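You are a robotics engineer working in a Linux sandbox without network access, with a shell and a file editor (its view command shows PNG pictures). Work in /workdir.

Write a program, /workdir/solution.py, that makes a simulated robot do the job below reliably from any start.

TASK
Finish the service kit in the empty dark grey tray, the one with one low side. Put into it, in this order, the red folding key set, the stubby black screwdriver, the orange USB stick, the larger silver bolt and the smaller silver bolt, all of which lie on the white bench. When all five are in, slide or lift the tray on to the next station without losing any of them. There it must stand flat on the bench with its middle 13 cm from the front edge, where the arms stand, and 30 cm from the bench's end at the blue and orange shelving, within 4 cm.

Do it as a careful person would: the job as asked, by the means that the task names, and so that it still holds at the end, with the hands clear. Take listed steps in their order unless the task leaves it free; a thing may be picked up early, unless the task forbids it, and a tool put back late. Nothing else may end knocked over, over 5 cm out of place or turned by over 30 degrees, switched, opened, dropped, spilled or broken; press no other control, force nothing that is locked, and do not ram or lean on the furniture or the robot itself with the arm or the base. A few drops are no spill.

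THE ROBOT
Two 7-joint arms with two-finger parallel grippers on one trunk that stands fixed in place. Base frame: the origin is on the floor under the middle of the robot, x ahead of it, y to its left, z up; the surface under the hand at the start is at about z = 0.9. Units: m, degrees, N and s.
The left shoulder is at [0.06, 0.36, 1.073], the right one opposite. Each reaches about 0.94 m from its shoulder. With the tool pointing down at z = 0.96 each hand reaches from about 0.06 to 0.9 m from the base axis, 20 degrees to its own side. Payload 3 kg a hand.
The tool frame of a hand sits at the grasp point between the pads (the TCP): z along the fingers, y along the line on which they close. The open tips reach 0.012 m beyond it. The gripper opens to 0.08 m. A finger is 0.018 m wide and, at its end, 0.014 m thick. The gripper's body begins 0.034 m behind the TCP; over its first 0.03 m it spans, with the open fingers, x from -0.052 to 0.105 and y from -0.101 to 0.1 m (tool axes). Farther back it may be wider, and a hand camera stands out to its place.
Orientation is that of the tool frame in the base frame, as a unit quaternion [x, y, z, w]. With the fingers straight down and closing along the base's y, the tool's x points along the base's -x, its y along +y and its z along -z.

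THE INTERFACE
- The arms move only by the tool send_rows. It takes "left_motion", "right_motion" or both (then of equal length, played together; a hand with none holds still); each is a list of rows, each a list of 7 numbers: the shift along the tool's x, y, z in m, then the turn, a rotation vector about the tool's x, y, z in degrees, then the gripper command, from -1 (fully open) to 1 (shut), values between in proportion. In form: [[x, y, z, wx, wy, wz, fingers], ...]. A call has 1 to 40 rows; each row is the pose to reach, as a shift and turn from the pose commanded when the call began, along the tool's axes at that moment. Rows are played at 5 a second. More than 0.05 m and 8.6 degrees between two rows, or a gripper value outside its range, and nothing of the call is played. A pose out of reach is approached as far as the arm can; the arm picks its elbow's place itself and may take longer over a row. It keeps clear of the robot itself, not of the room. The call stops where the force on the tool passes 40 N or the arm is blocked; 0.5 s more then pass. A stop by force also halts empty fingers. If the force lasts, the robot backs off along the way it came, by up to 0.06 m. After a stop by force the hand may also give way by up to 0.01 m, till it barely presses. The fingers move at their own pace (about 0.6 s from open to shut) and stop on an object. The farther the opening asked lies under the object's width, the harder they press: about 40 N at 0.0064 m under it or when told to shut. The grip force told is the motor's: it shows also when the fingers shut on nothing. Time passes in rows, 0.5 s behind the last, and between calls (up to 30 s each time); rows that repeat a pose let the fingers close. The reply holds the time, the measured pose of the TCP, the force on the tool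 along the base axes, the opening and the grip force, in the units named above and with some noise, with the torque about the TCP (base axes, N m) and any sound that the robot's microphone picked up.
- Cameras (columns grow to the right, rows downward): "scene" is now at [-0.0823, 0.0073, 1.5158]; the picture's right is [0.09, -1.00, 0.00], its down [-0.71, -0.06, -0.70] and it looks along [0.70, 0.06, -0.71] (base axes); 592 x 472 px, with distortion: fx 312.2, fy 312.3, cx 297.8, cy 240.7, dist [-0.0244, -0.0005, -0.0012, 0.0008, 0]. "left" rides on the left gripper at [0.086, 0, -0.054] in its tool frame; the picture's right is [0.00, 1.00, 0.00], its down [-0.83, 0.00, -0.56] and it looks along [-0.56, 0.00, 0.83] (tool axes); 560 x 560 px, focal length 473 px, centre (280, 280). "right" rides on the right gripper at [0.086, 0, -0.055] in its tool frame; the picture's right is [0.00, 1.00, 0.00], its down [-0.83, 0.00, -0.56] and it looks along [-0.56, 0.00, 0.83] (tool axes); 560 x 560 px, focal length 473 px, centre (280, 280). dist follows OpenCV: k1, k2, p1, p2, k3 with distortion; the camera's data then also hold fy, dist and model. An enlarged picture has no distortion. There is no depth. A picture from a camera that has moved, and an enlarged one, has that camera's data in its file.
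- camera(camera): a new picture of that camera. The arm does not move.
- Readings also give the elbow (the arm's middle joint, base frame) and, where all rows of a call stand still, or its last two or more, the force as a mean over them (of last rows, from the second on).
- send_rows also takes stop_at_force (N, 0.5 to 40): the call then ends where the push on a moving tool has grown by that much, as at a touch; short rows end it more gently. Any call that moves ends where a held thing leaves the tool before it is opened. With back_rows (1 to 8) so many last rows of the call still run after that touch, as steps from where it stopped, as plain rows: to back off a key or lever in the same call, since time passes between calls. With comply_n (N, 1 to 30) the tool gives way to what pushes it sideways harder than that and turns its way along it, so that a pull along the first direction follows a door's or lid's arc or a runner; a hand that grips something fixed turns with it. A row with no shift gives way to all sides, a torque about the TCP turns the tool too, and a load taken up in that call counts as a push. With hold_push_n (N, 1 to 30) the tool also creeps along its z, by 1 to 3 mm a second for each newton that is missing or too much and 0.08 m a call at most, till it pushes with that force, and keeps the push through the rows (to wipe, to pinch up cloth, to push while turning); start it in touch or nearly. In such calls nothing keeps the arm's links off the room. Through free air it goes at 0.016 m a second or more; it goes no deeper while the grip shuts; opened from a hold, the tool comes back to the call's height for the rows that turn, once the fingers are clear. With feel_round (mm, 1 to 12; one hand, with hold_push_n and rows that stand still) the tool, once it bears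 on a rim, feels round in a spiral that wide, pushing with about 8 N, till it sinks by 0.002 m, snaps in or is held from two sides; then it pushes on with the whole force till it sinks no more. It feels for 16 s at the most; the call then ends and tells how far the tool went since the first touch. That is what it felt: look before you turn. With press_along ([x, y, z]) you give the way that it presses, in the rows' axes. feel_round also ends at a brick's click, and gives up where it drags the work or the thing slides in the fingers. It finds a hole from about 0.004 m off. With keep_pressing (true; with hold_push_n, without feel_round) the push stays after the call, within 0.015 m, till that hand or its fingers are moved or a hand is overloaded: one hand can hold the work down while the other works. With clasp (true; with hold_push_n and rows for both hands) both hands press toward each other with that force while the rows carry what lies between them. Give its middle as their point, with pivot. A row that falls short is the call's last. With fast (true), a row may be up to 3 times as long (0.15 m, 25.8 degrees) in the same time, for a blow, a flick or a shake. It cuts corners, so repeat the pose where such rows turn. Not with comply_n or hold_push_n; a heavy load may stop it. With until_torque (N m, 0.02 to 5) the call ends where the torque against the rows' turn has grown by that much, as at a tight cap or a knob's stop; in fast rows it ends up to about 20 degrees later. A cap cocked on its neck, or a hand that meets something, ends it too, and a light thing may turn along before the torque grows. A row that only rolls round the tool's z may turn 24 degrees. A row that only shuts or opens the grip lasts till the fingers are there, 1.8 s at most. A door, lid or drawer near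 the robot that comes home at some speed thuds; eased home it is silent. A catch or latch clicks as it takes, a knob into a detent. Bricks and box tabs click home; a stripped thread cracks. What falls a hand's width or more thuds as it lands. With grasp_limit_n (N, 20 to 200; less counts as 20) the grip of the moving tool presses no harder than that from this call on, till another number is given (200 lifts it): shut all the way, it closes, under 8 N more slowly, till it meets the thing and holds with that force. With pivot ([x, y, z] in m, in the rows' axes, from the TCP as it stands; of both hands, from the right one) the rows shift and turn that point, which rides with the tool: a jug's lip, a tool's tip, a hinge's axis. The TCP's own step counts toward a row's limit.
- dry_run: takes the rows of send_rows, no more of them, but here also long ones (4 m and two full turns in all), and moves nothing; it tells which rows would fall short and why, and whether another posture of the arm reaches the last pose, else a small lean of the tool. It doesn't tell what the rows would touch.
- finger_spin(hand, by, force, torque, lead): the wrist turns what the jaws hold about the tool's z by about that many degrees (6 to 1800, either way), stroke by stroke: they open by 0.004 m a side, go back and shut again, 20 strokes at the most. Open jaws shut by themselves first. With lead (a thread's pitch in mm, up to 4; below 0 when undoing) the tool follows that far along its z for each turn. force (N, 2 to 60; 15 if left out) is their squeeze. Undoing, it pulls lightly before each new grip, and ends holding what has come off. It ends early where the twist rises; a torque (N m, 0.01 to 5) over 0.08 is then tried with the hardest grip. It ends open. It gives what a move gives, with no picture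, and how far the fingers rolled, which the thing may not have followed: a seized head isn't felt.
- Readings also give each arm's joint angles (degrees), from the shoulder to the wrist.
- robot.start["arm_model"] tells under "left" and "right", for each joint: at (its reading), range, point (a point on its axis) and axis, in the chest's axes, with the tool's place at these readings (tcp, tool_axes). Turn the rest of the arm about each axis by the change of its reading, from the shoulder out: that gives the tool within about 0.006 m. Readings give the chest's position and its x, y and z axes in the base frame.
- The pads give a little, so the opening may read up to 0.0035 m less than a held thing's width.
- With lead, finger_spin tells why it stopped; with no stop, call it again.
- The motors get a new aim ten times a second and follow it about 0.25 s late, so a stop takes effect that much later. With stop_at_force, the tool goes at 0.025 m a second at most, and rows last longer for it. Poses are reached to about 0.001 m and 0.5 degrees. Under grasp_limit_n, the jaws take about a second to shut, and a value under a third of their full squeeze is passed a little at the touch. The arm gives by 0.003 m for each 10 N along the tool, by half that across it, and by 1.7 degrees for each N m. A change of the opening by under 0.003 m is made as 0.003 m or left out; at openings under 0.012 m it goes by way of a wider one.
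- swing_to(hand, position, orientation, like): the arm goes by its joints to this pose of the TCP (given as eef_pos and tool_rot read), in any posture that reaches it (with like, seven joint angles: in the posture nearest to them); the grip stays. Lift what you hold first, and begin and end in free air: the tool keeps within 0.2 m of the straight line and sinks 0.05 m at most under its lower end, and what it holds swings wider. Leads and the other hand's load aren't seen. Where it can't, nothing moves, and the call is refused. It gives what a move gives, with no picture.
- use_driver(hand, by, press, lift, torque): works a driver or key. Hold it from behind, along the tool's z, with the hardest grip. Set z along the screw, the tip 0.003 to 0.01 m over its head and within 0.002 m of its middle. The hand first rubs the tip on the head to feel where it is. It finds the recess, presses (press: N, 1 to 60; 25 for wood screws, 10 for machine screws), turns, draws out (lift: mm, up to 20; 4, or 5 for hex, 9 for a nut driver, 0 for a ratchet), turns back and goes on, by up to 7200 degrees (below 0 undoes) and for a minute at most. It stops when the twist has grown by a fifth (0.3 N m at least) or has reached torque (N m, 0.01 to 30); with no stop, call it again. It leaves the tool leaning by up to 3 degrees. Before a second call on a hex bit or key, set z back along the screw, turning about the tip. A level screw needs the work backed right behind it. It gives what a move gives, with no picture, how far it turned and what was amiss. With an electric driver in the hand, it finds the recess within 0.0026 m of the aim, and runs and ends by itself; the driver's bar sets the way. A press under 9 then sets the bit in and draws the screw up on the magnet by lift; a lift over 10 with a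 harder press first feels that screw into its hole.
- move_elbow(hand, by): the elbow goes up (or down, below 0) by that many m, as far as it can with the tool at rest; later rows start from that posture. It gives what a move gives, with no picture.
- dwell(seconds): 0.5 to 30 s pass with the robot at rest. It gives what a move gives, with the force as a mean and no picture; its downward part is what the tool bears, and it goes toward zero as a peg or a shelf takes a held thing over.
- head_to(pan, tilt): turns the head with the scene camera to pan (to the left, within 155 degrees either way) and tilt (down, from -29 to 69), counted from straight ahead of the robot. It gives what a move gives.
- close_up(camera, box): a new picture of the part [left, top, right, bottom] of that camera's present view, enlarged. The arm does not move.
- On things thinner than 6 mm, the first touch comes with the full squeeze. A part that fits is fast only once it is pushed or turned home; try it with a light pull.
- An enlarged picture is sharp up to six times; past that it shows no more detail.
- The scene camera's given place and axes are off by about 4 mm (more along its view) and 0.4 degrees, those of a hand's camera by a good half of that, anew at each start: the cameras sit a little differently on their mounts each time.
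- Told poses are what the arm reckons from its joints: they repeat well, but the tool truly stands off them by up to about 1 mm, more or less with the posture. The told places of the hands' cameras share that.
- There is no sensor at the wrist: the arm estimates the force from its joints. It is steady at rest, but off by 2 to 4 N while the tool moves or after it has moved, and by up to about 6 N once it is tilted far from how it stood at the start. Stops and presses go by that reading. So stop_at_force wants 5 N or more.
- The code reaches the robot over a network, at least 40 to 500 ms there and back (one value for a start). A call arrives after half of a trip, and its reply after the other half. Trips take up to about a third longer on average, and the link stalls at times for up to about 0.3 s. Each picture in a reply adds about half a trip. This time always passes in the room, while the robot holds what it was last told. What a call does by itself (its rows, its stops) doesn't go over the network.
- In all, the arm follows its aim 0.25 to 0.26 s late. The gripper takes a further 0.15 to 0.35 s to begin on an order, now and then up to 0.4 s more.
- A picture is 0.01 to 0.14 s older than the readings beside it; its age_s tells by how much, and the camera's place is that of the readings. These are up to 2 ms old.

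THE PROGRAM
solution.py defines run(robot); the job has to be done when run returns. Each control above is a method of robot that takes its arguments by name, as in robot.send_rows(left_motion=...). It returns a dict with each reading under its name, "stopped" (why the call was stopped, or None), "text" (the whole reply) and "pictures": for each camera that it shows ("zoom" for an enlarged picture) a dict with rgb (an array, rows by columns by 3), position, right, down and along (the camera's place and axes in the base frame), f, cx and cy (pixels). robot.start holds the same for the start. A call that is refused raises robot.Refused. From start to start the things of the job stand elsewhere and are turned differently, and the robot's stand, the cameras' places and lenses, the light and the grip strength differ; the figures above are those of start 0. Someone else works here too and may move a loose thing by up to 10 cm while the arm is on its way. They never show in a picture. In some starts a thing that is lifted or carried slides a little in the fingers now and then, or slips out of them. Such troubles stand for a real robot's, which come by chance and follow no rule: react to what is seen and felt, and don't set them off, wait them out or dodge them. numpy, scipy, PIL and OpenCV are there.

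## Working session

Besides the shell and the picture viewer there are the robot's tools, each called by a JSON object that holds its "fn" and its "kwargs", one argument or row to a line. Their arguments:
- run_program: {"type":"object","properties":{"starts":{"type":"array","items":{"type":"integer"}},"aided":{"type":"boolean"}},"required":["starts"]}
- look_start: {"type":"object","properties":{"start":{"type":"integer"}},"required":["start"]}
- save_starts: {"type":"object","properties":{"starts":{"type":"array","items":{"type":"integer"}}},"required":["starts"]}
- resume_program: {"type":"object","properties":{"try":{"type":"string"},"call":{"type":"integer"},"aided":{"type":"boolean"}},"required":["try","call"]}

Start 0 reads:
time: 0.0
left_eef_pos: [0.6499, 0.2242, 1.2501]
left_tool_rot: [0.0, 1.0, -0.001, 0.0]
left_wrist_force: [0.0, 0.0, 0.0]
left_wrist_torque: [0.0, 0.0, 0.0]
left_grip_width: 0.0801
left_grip_force: 0.0
left_joint angles: [7.9, 9.6, 5.7, 79.9, -0.9, 90.5, 13.5]
left_elbow: [0.191, 0.333, 1.3708]
right_eef_pos: [0.5109, -0.2055, 1.1793]
right_tool_rot: [0.0, 1.0, 0.0, -0.001]
right_wrist_force: [0.0, 0.0, 0.0]
right_wrist_torque: [0.0, 0.0, 0.0]
right_grip_width: 0.0801
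right_grip_force: 0.0
right_joint angles: [8.7, -15.5, 9.0, 119.3, 2.5, 76.0, 16.8]
right_elbow: [0.052, -0.3478, 1.399]
chest position: [0.0, 0.0001, 1.073]
chest axes: [[1.0, -0.0002, 0.0], [0.0002, 1.0, 0.0], [0.0, 0.0, 1.0]]
head pan, tilt: [5.1, 45.3]
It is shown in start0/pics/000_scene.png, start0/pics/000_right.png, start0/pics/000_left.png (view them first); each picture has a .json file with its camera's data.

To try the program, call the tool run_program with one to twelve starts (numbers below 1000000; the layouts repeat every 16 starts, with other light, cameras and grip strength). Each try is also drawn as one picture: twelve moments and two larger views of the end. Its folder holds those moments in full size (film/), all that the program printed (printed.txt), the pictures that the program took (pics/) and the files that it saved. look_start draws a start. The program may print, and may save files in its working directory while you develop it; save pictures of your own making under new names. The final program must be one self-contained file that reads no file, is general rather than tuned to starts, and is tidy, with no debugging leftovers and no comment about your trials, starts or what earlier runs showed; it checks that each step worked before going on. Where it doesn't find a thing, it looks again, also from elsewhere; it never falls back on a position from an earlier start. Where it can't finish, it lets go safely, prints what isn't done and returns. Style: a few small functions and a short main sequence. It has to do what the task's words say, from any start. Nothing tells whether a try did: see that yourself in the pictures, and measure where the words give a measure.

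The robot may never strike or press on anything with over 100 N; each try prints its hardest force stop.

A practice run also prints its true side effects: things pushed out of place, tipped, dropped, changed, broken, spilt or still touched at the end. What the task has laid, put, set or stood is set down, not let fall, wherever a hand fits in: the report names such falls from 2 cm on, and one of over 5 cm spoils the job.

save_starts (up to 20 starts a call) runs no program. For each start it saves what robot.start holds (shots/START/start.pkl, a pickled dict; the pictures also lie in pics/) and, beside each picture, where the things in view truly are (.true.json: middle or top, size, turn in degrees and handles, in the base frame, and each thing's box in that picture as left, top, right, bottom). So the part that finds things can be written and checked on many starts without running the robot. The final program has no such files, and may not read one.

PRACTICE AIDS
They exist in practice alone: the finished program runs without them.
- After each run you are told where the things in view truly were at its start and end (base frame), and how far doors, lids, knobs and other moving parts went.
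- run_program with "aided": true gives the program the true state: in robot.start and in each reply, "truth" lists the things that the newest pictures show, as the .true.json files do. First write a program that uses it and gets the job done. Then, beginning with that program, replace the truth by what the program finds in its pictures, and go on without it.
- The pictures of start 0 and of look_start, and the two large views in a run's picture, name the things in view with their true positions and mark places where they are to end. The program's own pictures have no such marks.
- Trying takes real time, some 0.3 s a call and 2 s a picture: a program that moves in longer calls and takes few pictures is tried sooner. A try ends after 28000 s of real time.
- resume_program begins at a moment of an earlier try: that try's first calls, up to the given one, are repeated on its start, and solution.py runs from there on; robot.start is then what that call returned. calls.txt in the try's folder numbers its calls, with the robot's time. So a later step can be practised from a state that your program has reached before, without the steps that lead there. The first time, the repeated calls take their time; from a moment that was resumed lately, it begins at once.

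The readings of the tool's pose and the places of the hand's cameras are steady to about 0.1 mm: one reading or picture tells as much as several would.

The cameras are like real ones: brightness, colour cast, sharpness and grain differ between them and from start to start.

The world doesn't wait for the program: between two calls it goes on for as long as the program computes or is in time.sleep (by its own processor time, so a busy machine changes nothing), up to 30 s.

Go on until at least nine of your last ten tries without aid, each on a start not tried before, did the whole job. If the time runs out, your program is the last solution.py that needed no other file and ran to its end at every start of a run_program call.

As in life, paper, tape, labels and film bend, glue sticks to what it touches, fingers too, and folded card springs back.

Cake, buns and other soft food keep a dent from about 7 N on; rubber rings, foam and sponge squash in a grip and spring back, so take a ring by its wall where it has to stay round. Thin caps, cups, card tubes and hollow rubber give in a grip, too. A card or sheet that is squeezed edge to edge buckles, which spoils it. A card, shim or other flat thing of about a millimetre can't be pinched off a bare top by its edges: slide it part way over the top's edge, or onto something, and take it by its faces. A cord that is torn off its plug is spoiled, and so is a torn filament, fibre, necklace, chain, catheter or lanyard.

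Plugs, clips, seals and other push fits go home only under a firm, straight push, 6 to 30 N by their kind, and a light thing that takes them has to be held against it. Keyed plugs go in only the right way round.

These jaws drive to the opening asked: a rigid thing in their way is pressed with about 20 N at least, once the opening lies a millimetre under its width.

```bash
cd /workdir; ls -laR . | head -50; cat start0/pics/*.json; nproc; free -g; python3 -c "import numpy, scipy, cv2, PIL; print(numpy.__version__, scipy.__version__, cv2.__version__, PIL.__version__)"; pip list 2>/dev/null
```

```text
.:
total 16
drwxr-xr-x  4 agent agent 4096 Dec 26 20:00 .
drwxr-xr-x 22 root  root  4096 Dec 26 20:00 ..
drwxr-xr-x  2 agent agent 4096 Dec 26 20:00 pics
drwxr-xr-x  3 agent agent 4096 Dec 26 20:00 start0

./pics:
total 8
drwxr-xr-x 2 agent agent 4096 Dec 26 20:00 .
drwxr-xr-x 4 agent agent 4096 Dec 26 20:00 ..

./start0:
total 12
drwxr-xr-x 3 agent agent 4096 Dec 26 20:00 .
drwxr-xr-x 4 agent agent 4096 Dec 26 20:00 ..
drwxr-xr-x 2 agent agent 4096 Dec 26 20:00 pics

./start0/pics:
total 1132
drwxr-xr-x 2 agent agent   4096 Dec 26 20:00 .
drwxr-xr-x 3 agent agent   4096 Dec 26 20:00 ..
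-rw-r--r-- 1 agent agent    197 Jan  1  1970 000_left.json
-rw-r--r-- 1 agent agent 346350 Jan  1  1970 000_left.png
-rw-r--r-- 1 agent agent    197 Jan  1  1970 000_right.json
-rw-r--r-- 1 agent agent 352905 Jan  1  1970 000_right.png
-rw-r--r-- 1 agent agent    278 Jan  1  1970 000_scene.json
-rw-r--r-- 1 agent agent 431370 Jan  1  1970 000_scene.png
{"position": [0.5647, 0.2242, 1.3045], "right": [-0.0002, 1.0, -0.0018], "down": [0.8266, 0.0012, 0.5628], "along": [0.5628, -0.0013, -0.8266], "f": 472.7, "cx": 280.0, "cy": 280.0, "age_s": 0.023}{"position": [0.4245, -0.2059, 1.2328], "right": [-0.0006, 1.0, -0.0002], "down": [0.8272, 0.0006, 0.5619], "along": [0.5619, 0.0002, -0.8272], "f": 472.7, "cx": 280.0, "cy": 280.0, "age_s": 0.043}{"position": [-0.0823, 0.0073, 1.5158], "right": [0.0893, -0.996, 0.0], "down": [-0.7077, -0.0635, -0.7037], "along": [0.7008, 0.0629, -0.7105], "f": 312.2, "cx": 297.8, "cy": 240.7, "fy": 312.3, "dist": [-0.0244, -0.0005, -0.0012, 0.0008, 0], "model": "radial", "age_s": 0.052}2
               total        used        free      shared  buff/cache   available
Mem:               3           0           3           0           0           3
Swap:              0           0           0
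2.3.5 1.16.1 4.12.0 12.3.0
```

View /workdir/start0/pics/000_scene.png

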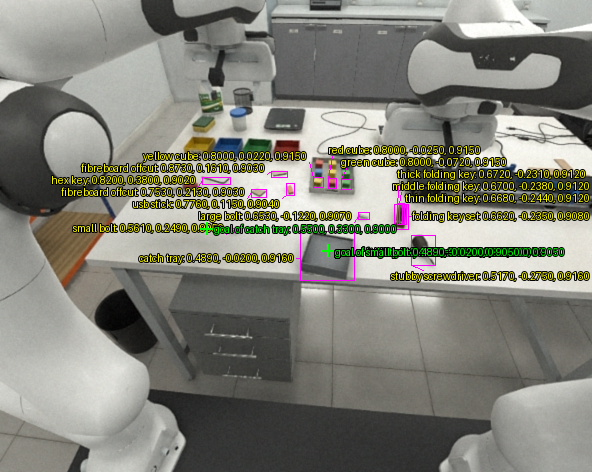

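View /workdir/start0/pics/000_right.png

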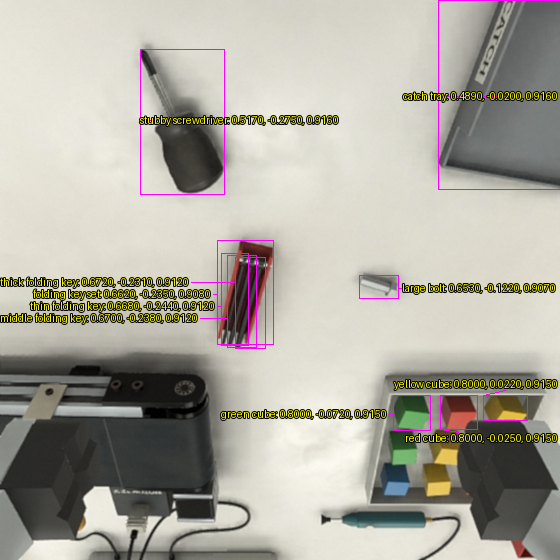

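View /workdir/start0/pics/000_left.png

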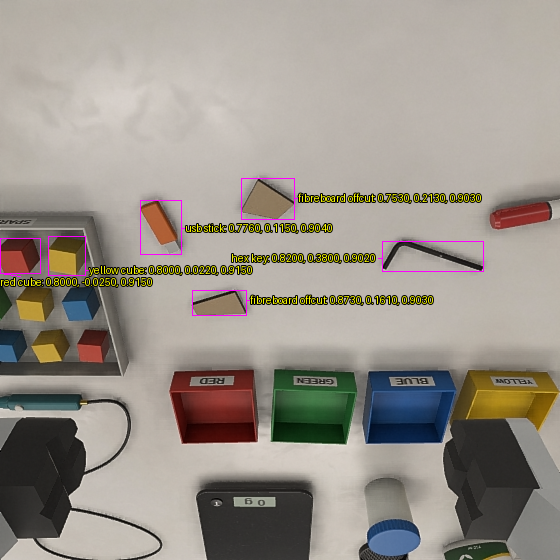

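{"fn": "save_starts", "kwargs": {
  "starts": [0,1,2,3,4,5,6,7,8,9,10,11,12,13,14,15]
}}

```text
shots/0: start.pkl, pics/000_scene.true.json, pics/000_right.true.json, pics/000_left.true.json
shots/1: start.pkl, pics/000_scene.true.json, pics/000_right.true.json, pics/000_left.true.json
shots/2: start.pkl, pics/000_scene.true.json, pics/000_right.true.json, pics/000_left.true.json
shots/3: start.pkl, pics/000_scene.true.json, pics/000_right.true.json, pics/000_left.true.json
shots/4: start.pkl, pics/000_scene.true.json, pics/000_right.true.json, pics/000_left.true.json
shots/5: start.pkl, pics/000_scene.true.json, pics/000_right.true.json, pics/000_left.true.json
shots/6: start.pkl, pics/000_scene.true.json, pics/000_right.true.json, pics/000_left.true.json
shots/7: start.pkl, pics/000_scene.true.json, pics/000_right.true.json, pics/000_left.true.json
shots/8: start.pkl, pics/000_scene.true.json, pics/000_right.true.json, pics/000_left.true.json
shots/9: start.pkl, pics/000_scene.true.json, pics/000_right.true.json, pics/000_left.true.json
shots/10: start.pkl, pics/000_scene.true.json, pics/000_right.true.json, pics/000_left.true.json
shots/11: start.pkl, pics/000_scene.true.json, pics/000_right.true.json, pics/000_left.true.json
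shots/12: start.pkl, pics/000_scene.true.json, pics/000_right.true.json, pics/000_left.true.json
shots/13: start.pkl, pics/000_scene.true.json, pics/000_right.true.json, pics/000_left.true.json
shots/14: start.pkl, pics/000_scene.true.json, pics/000_right.true.json, pics/000_left.true.json
shots/15: start.pkl, pics/000_scene.true.json, pics/000_right.true.json, pics/000_left.true.json
```

```bash
cd /workdir; ls shots/0 shots/0/pics; cat shots/0/pics/000_scene.true.json; python3 -c "
import pickle
s=pickle.load(open('shots/0/start.pkl','rb'))
for k,v in s.items():
    if k=='pictures':
        for c,p in v.items(): print(c,{a:(b if a!='rgb' else b.shape) for a,b in p.items()})
    else: print(k,repr(v))
"
```

```text
shots/0:
pics
start.pkl

shots/0/pics:
000_left.json
000_left.png
000_left.true.json
000_right.json
000_right.png
000_right.true.json
000_scene.json
000_scene.png
000_scene.true.json
{"time_s": 0.0, "things": [{"name": "folding key set", "centre": [0.662, -0.235, 0.908], "size": [0.095, 0.028, 0.016], "yaw": -14.0, "tilt": 0, "foot_top_z": [0.9, 0.916], "box": [394, 204, 408, 229]}, {"name": "catch tray", "centre": [0.489, -0.02, 0.916], "size": [0.14, 0.118, 0.032], "yaw": -10.0, "tilt": 0, "foot_top_z": [0.9, 0.932], "box": [300, 231, 354, 280]}, {"name": "stubby screwdriver", "centre": [0.517, -0.275, 0.916], "size": [0.095, 0.036, 0.033], "yaw": -158.0, "tilt": 0, "foot_top_z": [0.9, 0.933], "handles": [[0.541, -0.265, 0.916]], "box": [411, 235, 435, 265]}, {"name": "usb stick", "centre": [0.776, 0.115, 0.904], "size": [0.018, 0.008, 0.054], "yaw": -70.0, "tilt": 90, "foot_top_z": [0.9, 0.908], "box": [286, 183, 294, 195]}, {"name": "large bolt", "centre": [0.653, -0.122, 0.907], "size": [0.031, 0.015, 0.014], "yaw": -107.0, "tilt": 0, "foot_top_z": [0.9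, 0.914], "box": [358, 212, 369, 219]}, {"name": "small bolt", "centre": [0.561, 0.249, 0.905], "size": [0.025, 0.011, 0.01], "yaw": 98.0, "tilt": 0, "foot_top_z": [0.9, 0.91], "box": [230, 228, 240, 232]}, {"name": "bench front strip", "top": [0.555, -0.22, 0.9], "size": [1.44, 0.24], "yaw": -90.0}, {"name": "thin folding key", "centre": [0.668, -0.244, 0.912], "handles": [[0.709, -0.254, 0.912]], "moves": "turns", "axis": [-0.25, -0.97, 0.0], "pivot": [0.624, -0.233, 0.912], "now": -0.0, "shut_open": [0.0, 180.0], "box": [402, 204, 406, 224]}, {"name": "middle folding key", "centre": [0.67, -0.238, 0.912], "handles": [[0.711, -0.249, 0.912]], "moves": "turns", "axis": [-0.25, -0.97, 0.0], "pivot": [0.625, -0.227, 0.912], "now": -0.0, "shut_open": [0.0, 180.0], "box": [399, 203, 404, 224]}, {"name": "thick folding key", "centre": [0.672, -0.231, 0.912], "handles": [[0.712, -0.241, 0.912]], "moves": "turns", "axis": [-0.25, -0.97, 0.0], "pivot": [0.627, -0.22, 0.912], "now": -0.0, "shut_open": [0.0, 180.0], "box": [397, 203, 402, 224]}, {"name": "fibreboard offcut", "centre": [0.753, 0.213, 0.903], "size": [0.04, 0.035, 0.006], "yaw": -125.0, "tilt": 0, "foot_top_z": [0.9, 0.906], "box": [251, 189, 266, 197]}, {"name": "hex key", "centre": [0.82, 0.38, 0.902], "size": [0.095, 0.036, 0.005], "yaw": -110.0, "tilt": 0, "foot_top_z": [0.9, 0.905], "handles": [[0.809, 0.394, 0.902]], "box": [202, 177, 230, 184]}, {"name": "green cube", "centre": [0.8, -0.072, 0.915], "size": [0.025, 0.025, 0.025], "yaw": -100.0, "tilt": 0, "foot_top_z": [0.902, 0.927], "box": [341, 179, 351, 189]}, {"name": "fibreboard offcut", "centre": [0.873, 0.161, 0.903], "size": [0.05, 0.03, 0.006], "yaw": -70.0, "tilt": 0, "foot_top_z": [0.9, 0.906], "box": [271, 171, 287, 177]}, {"name": "yellow cube",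 "centre": [0.8, 0.022, 0.915], "size": [0.025, 0.025, 0.025], "yaw": -102.0, "tilt": 0, "foot_top_z": [0.902, 0.927], "box": [313, 177, 323, 187]}, {"name": "red cube", "centre": [0.8, -0.025, 0.915], "size": [0.025, 0.025, 0.025], "yaw": -89.0, "tilt": 0, "foot_top_z": [0.902, 0.927], "box": [328, 178, 336, 188]}]}stopped None
text 'time: 0.0\nleft_eef_pos: [0.6499, 0.2242, 1.2501]\nleft_tool_rot: [0.0, 1.0, -0.001, 0.0]\nleft_wrist_force: [0.0, 0.0, 0.0]\nleft_wrist_torque: [0.0, 0.0, 0.0]\nleft_grip_width: 0.0801\nleft_grip_force: 0.0\nleft_joint angles: [7.9, 9.6, 5.7, 79.9, -0.9, 90.5, 13.5]\nleft_elbow: [0.191, 0.333, 1.3708]\nright_eef_pos: [0.5109, -0.2055, 1.1793]\nright_tool_rot: [0.0, 1.0, 0.0, -0.001]\nright_wrist_force: [0.0, 0.0, 0.0]\nright_wrist_torque: [0.0, 0.0, 0.0]\nright_grip_width: 0.0801\nright_grip_force: 0.0\nright_joint angles: [8.7, -15.5, 9.0, 119.3, 2.5, 76.0, 16.8]\nright_elbow: [0.052, -0.3478, 1.399]\nchest position: [0.0, 0.0001, 1.073]\nchest axes: [[1.0, -0.0002, 0.0], [0.0002, 1.0, 0.0], [0.0, 0.0, 1.0]]\nhead pan, tilt: [5.1, 45.3]'
time 0.0
left_eef_pos [0.6499, 0.2242, 1.2501]
left_tool_rot [0.0, 1.0, -0.001, 0.0]
left_wrist_force [0.0, 0.0, 0.0]
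left_wrist_torque [0.0, 0.0, 0.0]
left_grip_width 0.0801
left_grip_force 0.0
left_joint angles [7.9, 9.6, 5.7, 79.9, -0.9, 90.5, 13.5]
left_elbow [0.191, 0.333, 1.3708]
right_eef_pos [0.5109, -0.2055, 1.1793]
right_tool_rot [0.0, 1.0, 0.0, -0.001]
right_wrist_force [0.0, 0.0, 0.0]
right_wrist_torque [0.0, 0.0, 0.0]
right_grip_width 0.0801
right_grip_force 0.0
right_joint angles [8.7, -15.5, 9.0, 119.3, 2.5, 76.0, 16.8]
right_elbow [0.052, -0.3478, 1.399]
chest position [0.0, 0.0001, 1.073]
chest axes [[1.0, -0.0002, 0.0], [0.0002, 1.0, 0.0], [0.0, 0.0, 1.0]]
head pan, tilt [5.1, 45.3]
scene {'position': array([-0.0823,  0.0073,  1.5158]), 'right': array([ 0.0893, -0.996 ,  0.    ]), 'down': array([-0.7077, -0.0635, -0.7037]), 'along': array([ 0.7008,  0.0629, -0.7105]), 'f': 312.2, 'cx': 297.8, 'cy': 240.7, 'fy': 312.3, 'dist': array([-0.0244, -0.0005, -0.0012,  0.0008,  0.    ]), 'model': 'radial', 'age_s': 0.052, 'rgb': (472, 592, 3)}
right {'position': array([ 0.4245, -0.2059,  1.2328]), 'right': array([-6.e-04,  1.e+00, -2.e-04]), 'down': array([8.272e-01, 6.000e-04, 5.619e-01]), 'along': array([ 5.619e-01,  2.000e-04, -8.272e-01]), 'f': 472.7, 'cx': 280.0, 'cy': 280.0, 'age_s': 0.043, 'rgb': (560, 560, 3)}
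left {'position': array([0.5647, 0.2242, 1.3045]), 'right': array([-2.0e-04,  1.0e+00, -1.8e-03]), 'down': array([0.8266, 0.0012, 0.5628]), 'along': array([ 0.5628, -0.0013, -0.8266]), 'f': 472.7, 'cx': 280.0, 'cy': 280.0, 'age_s': 0.023, 'rgb': (560, 560, 3)}
arm_model {'left': {'at': [7.92, 9.61, 5.71, 79.89, -0.9, 90.52, 13.54], 'range': [[-164.0, 164.0], [-99.0, 99.0], [-164.0, 164.0], [6.0, 174.0], [-164.0, 164.0], [-33.0, 179.0], [-209.0, 119.0]], 'point': [[0.06, 0.36, 0.0], [0.06, 0.36, 0.0], [0.1122, 0.3527, 0.3116], [0.1913, 0.3334, 0.2979], [0.5641, 0.2451, 0.384], [0.5641, 0.2451, 0.384], [0.6497, 0.2243, 0.2771]], 'axis': [[0.0, 0.0, -1.0], [0.1378, 0.9905, 0.0], [-0.1653, 0.023, -0.986], [0.2343, 0.972, -0.0166], [-0.9722, 0.2342, -0.0096], [0.2342, 0.9722, -0.0009], [-0.0003, 0.001, 1.0]], 'slides': [False, False, False, False, False, False, False], 'tcp': [0.6498, 0.2242, 0.1771], 'tool_axes': [[-1.0, 0.0, -0.0003], [0.0, 1.0, -0.001], [0.0003, -0.001, -1.0]]}, 'right': {'at': [8.73, -15.48, 9.03, 119.33, 2.53, 76.04, 16.81], 'range': [[-164.0, 164.0], [-99.0, 99.0], [-164.0, 164.0], [6.0, 174.0], [-164.0, 164.0], [-33.0, 179.0], [-209.0, 119.0]], 'point': [[0.06, -0.36, 0.0], [0.06, -0.36, 0.0], [-0.0234, -0.3728, 0.3045], [0.0523, -0.3481, 0.3263], [0.427, -0.231, 0.3132], [0.427, -0.231, 0.3132], [0.5111, -0.2054, 0.2061]], 'axis': [[0.0, 0.0, 1.0], [-0.1517, 0.9884, 0.0], [-0.2638, -0.0405, 0.9637], [-0.2994, 0.9532, -0.0419], [0.9286, 0.281, -0.2422], [-0.2894, 0.9572, 0.0009], [-0.0012, 0.0005, -1.0]], 'slides': [False, False, False, False, False, False, False], 'tcp': [0.5109, -0.2054, 0.1061], 'tool_axes': [[-1.0, -0.0003, 0.0012], [-0.0003, 1.0, 0.0005], [-0.0012, 0.0005, -1.0]]}}
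```

```bash
cd /workdir; python3 -c "
import json,pickle
for s in range(16):
    d={}
    for c in ['scene','left','right']:
        for t in json.load(open(f'shots/{s}/pics/000_{c}.true.json'))['things']:
            d[(t['name'],tuple(t.get('centre',t.get('top'))))]=t
    st=pickle.load(open(f'shots/{s}/start.pkl','rb'))
    print('---',s,st['left_eef_pos'],st['right_eef_pos'],st['head pan, tilt'],st['chest position'])
    for (n,c),t in sorted(d.items()):
        if 'folding key' in n and 'set' not in n: continue
        if 'cube' in n: continue
        print('  ',n,c,t.get('size'),t.get('yaw'),t.get('tilt'))
"
python3 -c "
from PIL import Image
for k in range(4):
    im=Image.new('RGB',(592*2,472*2))
    for i in range(4):
        im.paste(Image.open(f'/workdir/shots/{k*4+i}/pics/000_scene.png'),((i%2)*592,(i//2)*472))
    im.save(f'/tmp/sc{k}.png')
"
```

```text
--- 0 [0.6499, 0.2242, 1.2501] [0.5109, -0.2055, 1.1793] [5.1, 45.3] [0.0, 0.0001, 1.073]
   bench front strip (0.555, -0.22, 0.9) [1.44, 0.24] -90.0 None
   catch tray (0.489, -0.02, 0.916) [0.14, 0.118, 0.032] -10.0 0
   fibreboard offcut (0.753, 0.213, 0.903) [0.04, 0.035, 0.006] -125.0 0
   fibreboard offcut (0.873, 0.161, 0.903) [0.05, 0.03, 0.006] -70.0 0
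   folding key set (0.662, -0.235, 0.908) [0.095, 0.028, 0.016] -14.0 0
   hex key (0.82, 0.38, 0.902) [0.095, 0.036, 0.005] -110.0 0
   large bolt (0.653, -0.122, 0.907) [0.031, 0.015, 0.014] -107.0 0
   small bolt (0.561, 0.249, 0.905) [0.025, 0.011, 0.01] 98.0 0
   stubby screwdriver (0.517, -0.275, 0.916) [0.095, 0.036, 0.033] -158.0 0
   usb stick (0.776, 0.115, 0.904) [0.018, 0.008, 0.054] -70.0 90
--- 1 [0.5723, 0.3049, 1.2156] [0.5924, -0.1733, 1.18] [6.1, 32.4] [0.0, 0.0, 1.0729]
   bench front strip (0.605, -0.17, 0.9) [1.44, 0.24] -90.0 None
   catch tray (0.543, 0.032, 0.916) [0.14, 0.118, 0.032] 19.0 0
   fibreboard offcut (0.803, 0.263, 0.903) [0.04, 0.035, 0.006] -125.0 0
   folding key set (0.713, -0.08, 0.908) [0.095, 0.028, 0.016] 53.0 0
   hex key (0.87, 0.43, 0.902) [0.095, 0.036, 0.005] -110.0 0
   large bolt (0.719, -0.184, 0.907) [0.031, 0.015, 0.014] 2.0 0
   small bolt (0.59, 0.299, 0.905) [0.025, 0.011, 0.01] 115.0 0
   stubby screwdriver (0.688, -0.32, 0.916) [0.095, 0.036, 0.033] -39.0 0
   usb stick (0.826, 0.165, 0.904) [0.018, 0.008, 0.054] -70.0 90
--- 2 [0.5456, 0.2958, 1.1544] [0.5486, -0.2848, 1.2001] [1.3, 32.5] [-0.0, 0.0001, 1.073]
   bench front strip (0.605, -0.22, 0.9) [1.44, 0.24] -90.0 None
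   catch tray (0.557, 0.124, 0.916) [0.14, 0.118, 0.032] 98.0 0
   fibreboard offcut (0.803, 0.214, 0.903) [0.04, 0.035, 0.006] -125.0 0
   folding key set (0.658, -0.28, 0.908) [0.095, 0.028, 0.016] 104.0 0
   hex key (0.87, 0.38, 0.902) [0.095, 0.036, 0.005] -110.0 0
   large bolt (0.581, -0.085, 0.907) [0.031, 0.015, 0.014] -31.0 0
   marker pen (0.8, 0.49, 0.909) [0.135, 0.02, 0.018] -78.0 0
   stubby screwdriver (0.564, -0.288, 0.916) [0.095, 0.036, 0.033] 98.0 0
   usb stick (0.826, 0.115, 0.904) [0.018, 0.008, 0.054] -70.0 90
--- 3 [0.6413, 0.2601, 1.1483] [0.6226, -0.2144, 1.194] [4.7, 42.2] [-0.0001, 0.0001, 1.0729]
   bench front strip (0.505, -0.22, 0.9) [1.44, 0.24] -90.0 None
   catch tray (0.507, -0.016, 0.916) [0.14, 0.118, 0.032] -141.0 0
   fibreboard offcut (0.703, 0.214, 0.903) [0.04, 0.035, 0.006] -125.0 0
   fibreboard offcut (0.823, 0.162, 0.903) [0.05, 0.03, 0.006] -70.0 0
   folding key set (0.57, -0.346, 0.908) [0.095, 0.028, 0.016] -9.0 0
   hex key (0.77, 0.38, 0.902) [0.095, 0.036, 0.005] -110.0 0
   large bolt (0.479, -0.204, 0.907) [0.031, 0.015, 0.014] -169.0 0
   marker pen (0.7, 0.49, 0.909) [0.135, 0.02, 0.018] -78.0 0
   small bolt (0.462, 0.383, 0.905) [0.025, 0.011, 0.01] 118.0 0
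   stubby screwdriver (0.539, -0.286, 0.916) [0.095, 0.036, 0.033] 178.0 0
   usb stick (0.726, 0.115, 0.904) [0.018, 0.008, 0.054] -70.0 90
--- 4 [0.5688, 0.3165, 1.2128] [0.6359, -0.2092, 1.1809] [-0.3, 49.3] [0.0001, 0.0002, 1.0729]
   bench front strip (0.605, -0.22, 0.9) [1.44, 0.24] -90.0 None
   catch tray (0.597, 0.197, 0.916) [0.14, 0.118, 0.032] 74.0 0
   fibreboard offcut (0.803, 0.214, 0.903) [0.04, 0.035, 0.006] -125.0 0
   folding key set (0.552, -0.219, 0.908) [0.095, 0.028, 0.016] 70.0 0
   large bolt (0.702, -0.118, 0.907) [0.031, 0.015, 0.014] -105.0 0
   motor plug (0.963, -0.352, 0.96) [0.018, 0.014, 0.034] -92.0 0
   small bolt (0.644, 0.358, 0.905) [0.025, 0.011, 0.01] 83.0 0
   stubby screwdriver (0.575, -0.368, 0.916) [0.095, 0.036, 0.033] -35.0 0
   usb stick (0.826, 0.115, 0.904) [0.018, 0.008, 0.054] -70.0 90
--- 5 [0.6751, 0.1773, 1.1747] [0.4604, -0.2769, 1.2126] [7.1, 40.4] [0.0002, -0.0001, 1.0729]
   bench front strip (0.555, -0.27, 0.9) [1.44, 0.24] -90.0 None
   catch tray (0.58, -0.077, 0.916) [0.14, 0.118, 0.032] 88.0 0
   fibreboard offcut (0.753, 0.163, 0.903) [0.04, 0.035, 0.006] -125.0 0
   fibreboard offcut (0.873, 0.111, 0.903) [0.05, 0.03, 0.006] -70.0 0
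   folding key set (0.48, -0.34, 0.908) [0.095, 0.028, 0.016] -125.0 0
   hex key (0.82, 0.33, 0.902) [0.095, 0.036, 0.005] -110.0 0
   large bolt (0.493, -0.181, 0.907) [0.031, 0.015, 0.014] -31.0 0
   marker pen (0.75, 0.44, 0.909) [0.135, 0.02, 0.018] -78.0 0
   small bolt (0.625, 0.065, 0.905) [0.025, 0.011, 0.01] -163.0 0
   stubby screwdriver (0.659, -0.335, 0.916) [0.095, 0.036, 0.033] -156.0 0
   usb stick (0.776, 0.065, 0.904) [0.018, 0.008, 0.054] -70.0 90
--- 6 [0.6413, 0.2554, 1.2269] [0.4773, -0.2095, 1.1768] [5.1, 45.5] [-0.0001, 0.0001, 1.0731]
   bench front strip (0.505, -0.22, 0.9) [1.44, 0.24] -90.0 None
   catch tray (0.524, 0.077, 0.916) [0.14, 0.118, 0.032] 64.0 0
   fibreboard offcut (0.703, 0.213, 0.903) [0.04, 0.035, 0.006] -125.0 0
   fibreboard offcut (0.823, 0.161, 0.903) [0.05, 0.03, 0.006] -70.0 0
   folding key set (0.406, -0.09, 0.908) [0.095, 0.028, 0.016] -114.0 0
   hex key (0.77, 0.38, 0.902) [0.095, 0.036, 0.005] -110.0 0
   large bolt (0.445, -0.168, 0.907) [0.031, 0.015, 0.014] -68.0 0
   marker pen (0.7, 0.49, 0.909) [0.135, 0.02, 0.018] -78.0 0
   stubby screwdriver (0.553, -0.326, 0.916) [0.095, 0.036, 0.033] -123.0 0
   usb stick (0.726, 0.115, 0.904) [0.018, 0.008, 0.054] -70.0 90
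--- 7 [0.5511, 0.2759, 1.2012] [0.5265, -0.2383, 1.1483] [7.8, 38.7] [0.0001, 0.0001, 1.0729]
   bench front strip (0.555, -0.17, 0.9) [1.44, 0.24] -90.0 None
   catch tray (0.536, 0.038, 0.916) [0.14, 0.118, 0.032] -2.0 0
   fibreboard offcut (0.753, 0.263, 0.903) [0.04, 0.035, 0.006] -125.0 0
   fibreboard offcut (0.873, 0.211, 0.903) [0.05, 0.03, 0.006] -70.0 0
   folding key set (0.63, -0.085, 0.908) [0.095, 0.028, 0.016] 174.0 0
   hex key (0.82, 0.43, 0.902) [0.095, 0.036, 0.005] -110.0 0
   large bolt (0.654, -0.254, 0.907) [0.031, 0.015, 0.014] 136.0 0
   motor plug (0.913, -0.302, 0.96) [0.018, 0.014, 0.034] -92.0 0
   small bolt (0.674, 0.395, 0.905) [0.025, 0.011, 0.01] 71.0 0
   stubby screwdriver (0.475, -0.356, 0.916) [0.095, 0.036, 0.033] -49.0 0
   usb stick (0.776, 0.165, 0.904) [0.018, 0.008, 0.054] -70.0 90
--- 8 [0.5465, 0.1422, 1.1971] [0.4776, -0.2169, 1.2241] [4.1, 40.7] [0.0, 0.0, 1.073]
   bench front strip (0.555, -0.22, 0.9) [1.44, 0.24] -90.0 None
   catch tray (0.651, -0.019, 0.916) [0.14, 0.118, 0.032] 146.0 0
   fibreboard offcut (0.753, 0.213, 0.903) [0.04, 0.035, 0.006] -125.0 0
   fibreboard offcut (0.873, 0.161, 0.903) [0.05, 0.03, 0.006] -70.0 0
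   folding key set (0.617, -0.353, 0.908) [0.095, 0.028, 0.016] -21.0 0
   large bolt (0.654, -0.251, 0.907) [0.031, 0.015, 0.014] 123.0 0
   small bolt (0.493, 0.311, 0.905) [0.025, 0.011, 0.01] 2.0 0
   stubby screwdriver (0.649, -0.454, 0.916) [0.095, 0.036, 0.033] 132.0 0
   usb stick (0.776, 0.115, 0.904) [0.018, 0.008, 0.054] -70.0 90
--- 9 [0.5838, 0.28, 1.2087] [0.5829, -0.132, 1.1516] [1.2, 35.1] [0.0, -0.0001, 1.0729]
   bench front strip (0.555, -0.22, 0.9) [1.44, 0.24] -90.0 None
   catch tray (0.54, 0.205, 0.916) [0.14, 0.118, 0.032] -43.0 0
   fibreboard offcut (0.753, 0.213, 0.903) [0.04, 0.035, 0.006] -125.0 0
   folding key set (0.547, -0.016, 0.908) [0.095, 0.028, 0.016] 66.0 0
   large bolt (0.647, -0.076, 0.907) [0.031, 0.015, 0.014] -144.0 0
   small bolt (0.658, 0.225, 0.905) [0.025, 0.011, 0.01] -68.0 0
   stubby screwdriver (0.515, -0.377, 0.916) [0.095, 0.036, 0.033] 105.0 0
   usb stick (0.776, 0.115, 0.904) [0.018, 0.008, 0.054] -70.0 90
--- 10 [0.636, 0.1836, 1.1621] [0.5841, -0.2534, 1.2505] [2.3, 43.3] [0.0001, -0.0, 1.0731]
   bench front strip (0.505, -0.22, 0.9) [1.44, 0.24] -90.0 None
   catch tray (0.452, 0.081, 0.916) [0.14, 0.118, 0.032] 4.0 0
   fibreboard offcut (0.703, 0.213, 0.903) [0.04, 0.035, 0.006] -125.0 0
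   fibreboard offcut (0.823, 0.161, 0.903) [0.05, 0.03, 0.006] -70.0 0
   folding key set (0.536, -0.198, 0.908) [0.095, 0.028, 0.016] -60.0 0
   hex key (0.77, 0.38, 0.902) [0.095, 0.036, 0.005] -110.0 0
   large bolt (0.602, -0.274, 0.907) [0.031, 0.015, 0.014] 129.0 0
   small bolt (0.469, 0.193, 0.905) [0.025, 0.011, 0.01] 179.0 0
   stubby screwdriver (0.539, -0.448, 0.916) [0.095, 0.036, 0.033] 118.0 0
   usb stick (0.726, 0.115, 0.904) [0.018, 0.008, 0.054] -70.0 90
--- 11 [0.4354, 0.2802, 1.2273] [0.6599, -0.1428, 1.1948] [7.1, 39.5] [-0.0001, 0.0, 1.073]
   bench front strip (0.555, -0.17, 0.9) [1.44, 0.24] -90.0 None
   catch tray (0.541, 0.194, 0.916) [0.14, 0.118, 0.032] -81.0 0
   folding key set (0.681, -0.032, 0.908) [0.095, 0.028, 0.016] 151.0 0
   large bolt (0.501, -0.091, 0.907) [0.031, 0.015, 0.014] -46.0 0
   motor plug (0.913, -0.302, 0.96) [0.018, 0.014, 0.034] -92.0 0
   small bolt (0.624, 0.43, 0.905) [0.025, 0.011, 0.01] 38.0 0
   stubby screwdriver (0.605, -0.28, 0.916) [0.095, 0.036, 0.033] -127.0 0
   usb stick (0.776, 0.165, 0.904) [0.018, 0.008, 0.054] -70.0 90
--- 12 [0.5948, 0.3142, 1.1538] [0.6003, -0.2639, 1.2154] [8.0, 46.4] [0.0001, -0.0003, 1.0731]
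   bench front strip (0.555, -0.22, 0.9) [1.44, 0.24] -90.0 None
   catch tray (0.506, 0.078, 0.916) [0.14, 0.118, 0.032] 4.0 0
   fibreboard offcut (0.753, 0.214, 0.903) [0.04, 0.035, 0.006] -125.0 0
   fibreboard offcut (0.873, 0.162, 0.903) [0.05, 0.03, 0.006] -70.0 0
   folding key set (0.639, -0.206, 0.908) [0.095, 0.028, 0.016] 4.0 0
   hex key (0.82, 0.38, 0.902) [0.095, 0.036, 0.005] -110.0 0
   large bolt (0.472, -0.161, 0.907) [0.031, 0.015, 0.014] -55.0 0
   marker pen (0.75, 0.49, 0.909) [0.135, 0.02, 0.018] -78.0 0
   motor plug (0.913, -0.352, 0.96) [0.018, 0.014, 0.034] -92.0 0
   small bolt (0.458, 0.18, 0.905) [0.025, 0.011, 0.01] 58.0 0
   stubby screwdriver (0.51, -0.323, 0.916) [0.095, 0.036, 0.033] 11.0 0
   usb stick (0.776, 0.115, 0.904) [0.018, 0.008, 0.054] -70.0 90
--- 13 [0.5975, 0.282, 1.1934] [0.5037, -0.1182, 1.1845] [5.5, 35.2] [0.0001, -0.0001, 1.073]
   bench front strip (0.555, -0.22, 0.9) [1.44, 0.24] -90.0 None
   catch tray (0.501, 0.076, 0.916) [0.14, 0.118, 0.032] 38.0 0
   fibreboard offcut (0.753, 0.213, 0.903) [0.04, 0.035, 0.006] -125.0 0
   fibreboard offcut (0.873, 0.161, 0.903) [0.05, 0.03, 0.006] -70.0 0
   folding key set (0.519, -0.12, 0.908) [0.095, 0.028, 0.016] 44.0 0
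   hex key (0.82, 0.38, 0.902) [0.095, 0.036, 0.005] -110.0 0
   large bolt (0.67, -0.07, 0.907) [0.031, 0.015, 0.014] -87.0 0
   marker pen (0.75, 0.49, 0.909) [0.135, 0.02, 0.018] -78.0 0
   small bolt (0.569, 0.4, 0.905) [0.025, 0.011, 0.01] 124.0 0
   stubby screwdriver (0.471, -0.238, 0.916) [0.095, 0.036, 0.033] -104.0 0
   usb stick (0.776, 0.115, 0.904) [0.018, 0.008, 0.054] -70.0 90
--- 14 [0.5428, 0.3119, 1.224] [0.5289, -0.166, 1.1881] [10.3, 33.2] [-0.0, 0.0, 1.073]
   bench front strip (0.605, -0.22, 0.9) [1.44, 0.24] -90.0 None
   catch tray (0.576, 0.169, 0.916) [0.14, 0.118, 0.032] 87.0 0
   fibreboard offcut (0.803, 0.213, 0.903) [0.04, 0.035, 0.006] -125.0 0
   folding key set (0.707, 0.092, 0.908) [0.095, 0.028, 0.016] 67.0 0
   large bolt (0.685, -0.333, 0.907) [0.031, 0.015, 0.014] -6.0 0
   marker pen (0.8, 0.49, 0.909) [0.135, 0.02, 0.018] -78.0 0
   small bolt (0.59, 0.029, 0.905) [0.025, 0.011, 0.01] 96.0 0
   stubby screwdriver (0.649, -0.052, 0.916) [0.095, 0.036, 0.033] -146.0 0
   usb stick (0.826, 0.115, 0.904) [0.018, 0.008, 0.054] -70.0 90
--- 15 [0.5879, 0.284, 1.1934] [0.6466, -0.2355, 1.2179] [12.3, 34.3] [0.0001, 0.0001, 1.0731]
   bench front strip (0.555, -0.22, 0.9) [1.44, 0.24] -90.0 None
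   catch tray (0.56, 0.056, 0.916) [0.14, 0.118, 0.032] 46.0 0
   fibreboard offcut (0.753, 0.213, 0.903) [0.04, 0.035, 0.006] -125.0 0
   folding key set (0.455, -0.267, 0.908) [0.095, 0.028, 0.016] 0.0 0
   hex key (0.82, 0.38, 0.902) [0.095, 0.036, 0.005] -110.0 0
   large bolt (0.464, -0.112, 0.907) [0.031, 0.015, 0.014] -119.0 0
   marker pen (0.75, 0.49, 0.909) [0.135, 0.02, 0.018] -78.0 0
   motor plug (0.913, -0.352, 0.96) [0.018, 0.014, 0.034] -92.0 0
   small bolt (0.524, 0.235, 0.905) [0.025, 0.011, 0.01] 78.0 0
   stubby screwdriver (0.557, -0.176, 0.916) [0.095, 0.036, 0.033] -38.0 0
   usb stick (0.776, 0.115, 0.904) [0.018, 0.008, 0.054] -70.0 90
```

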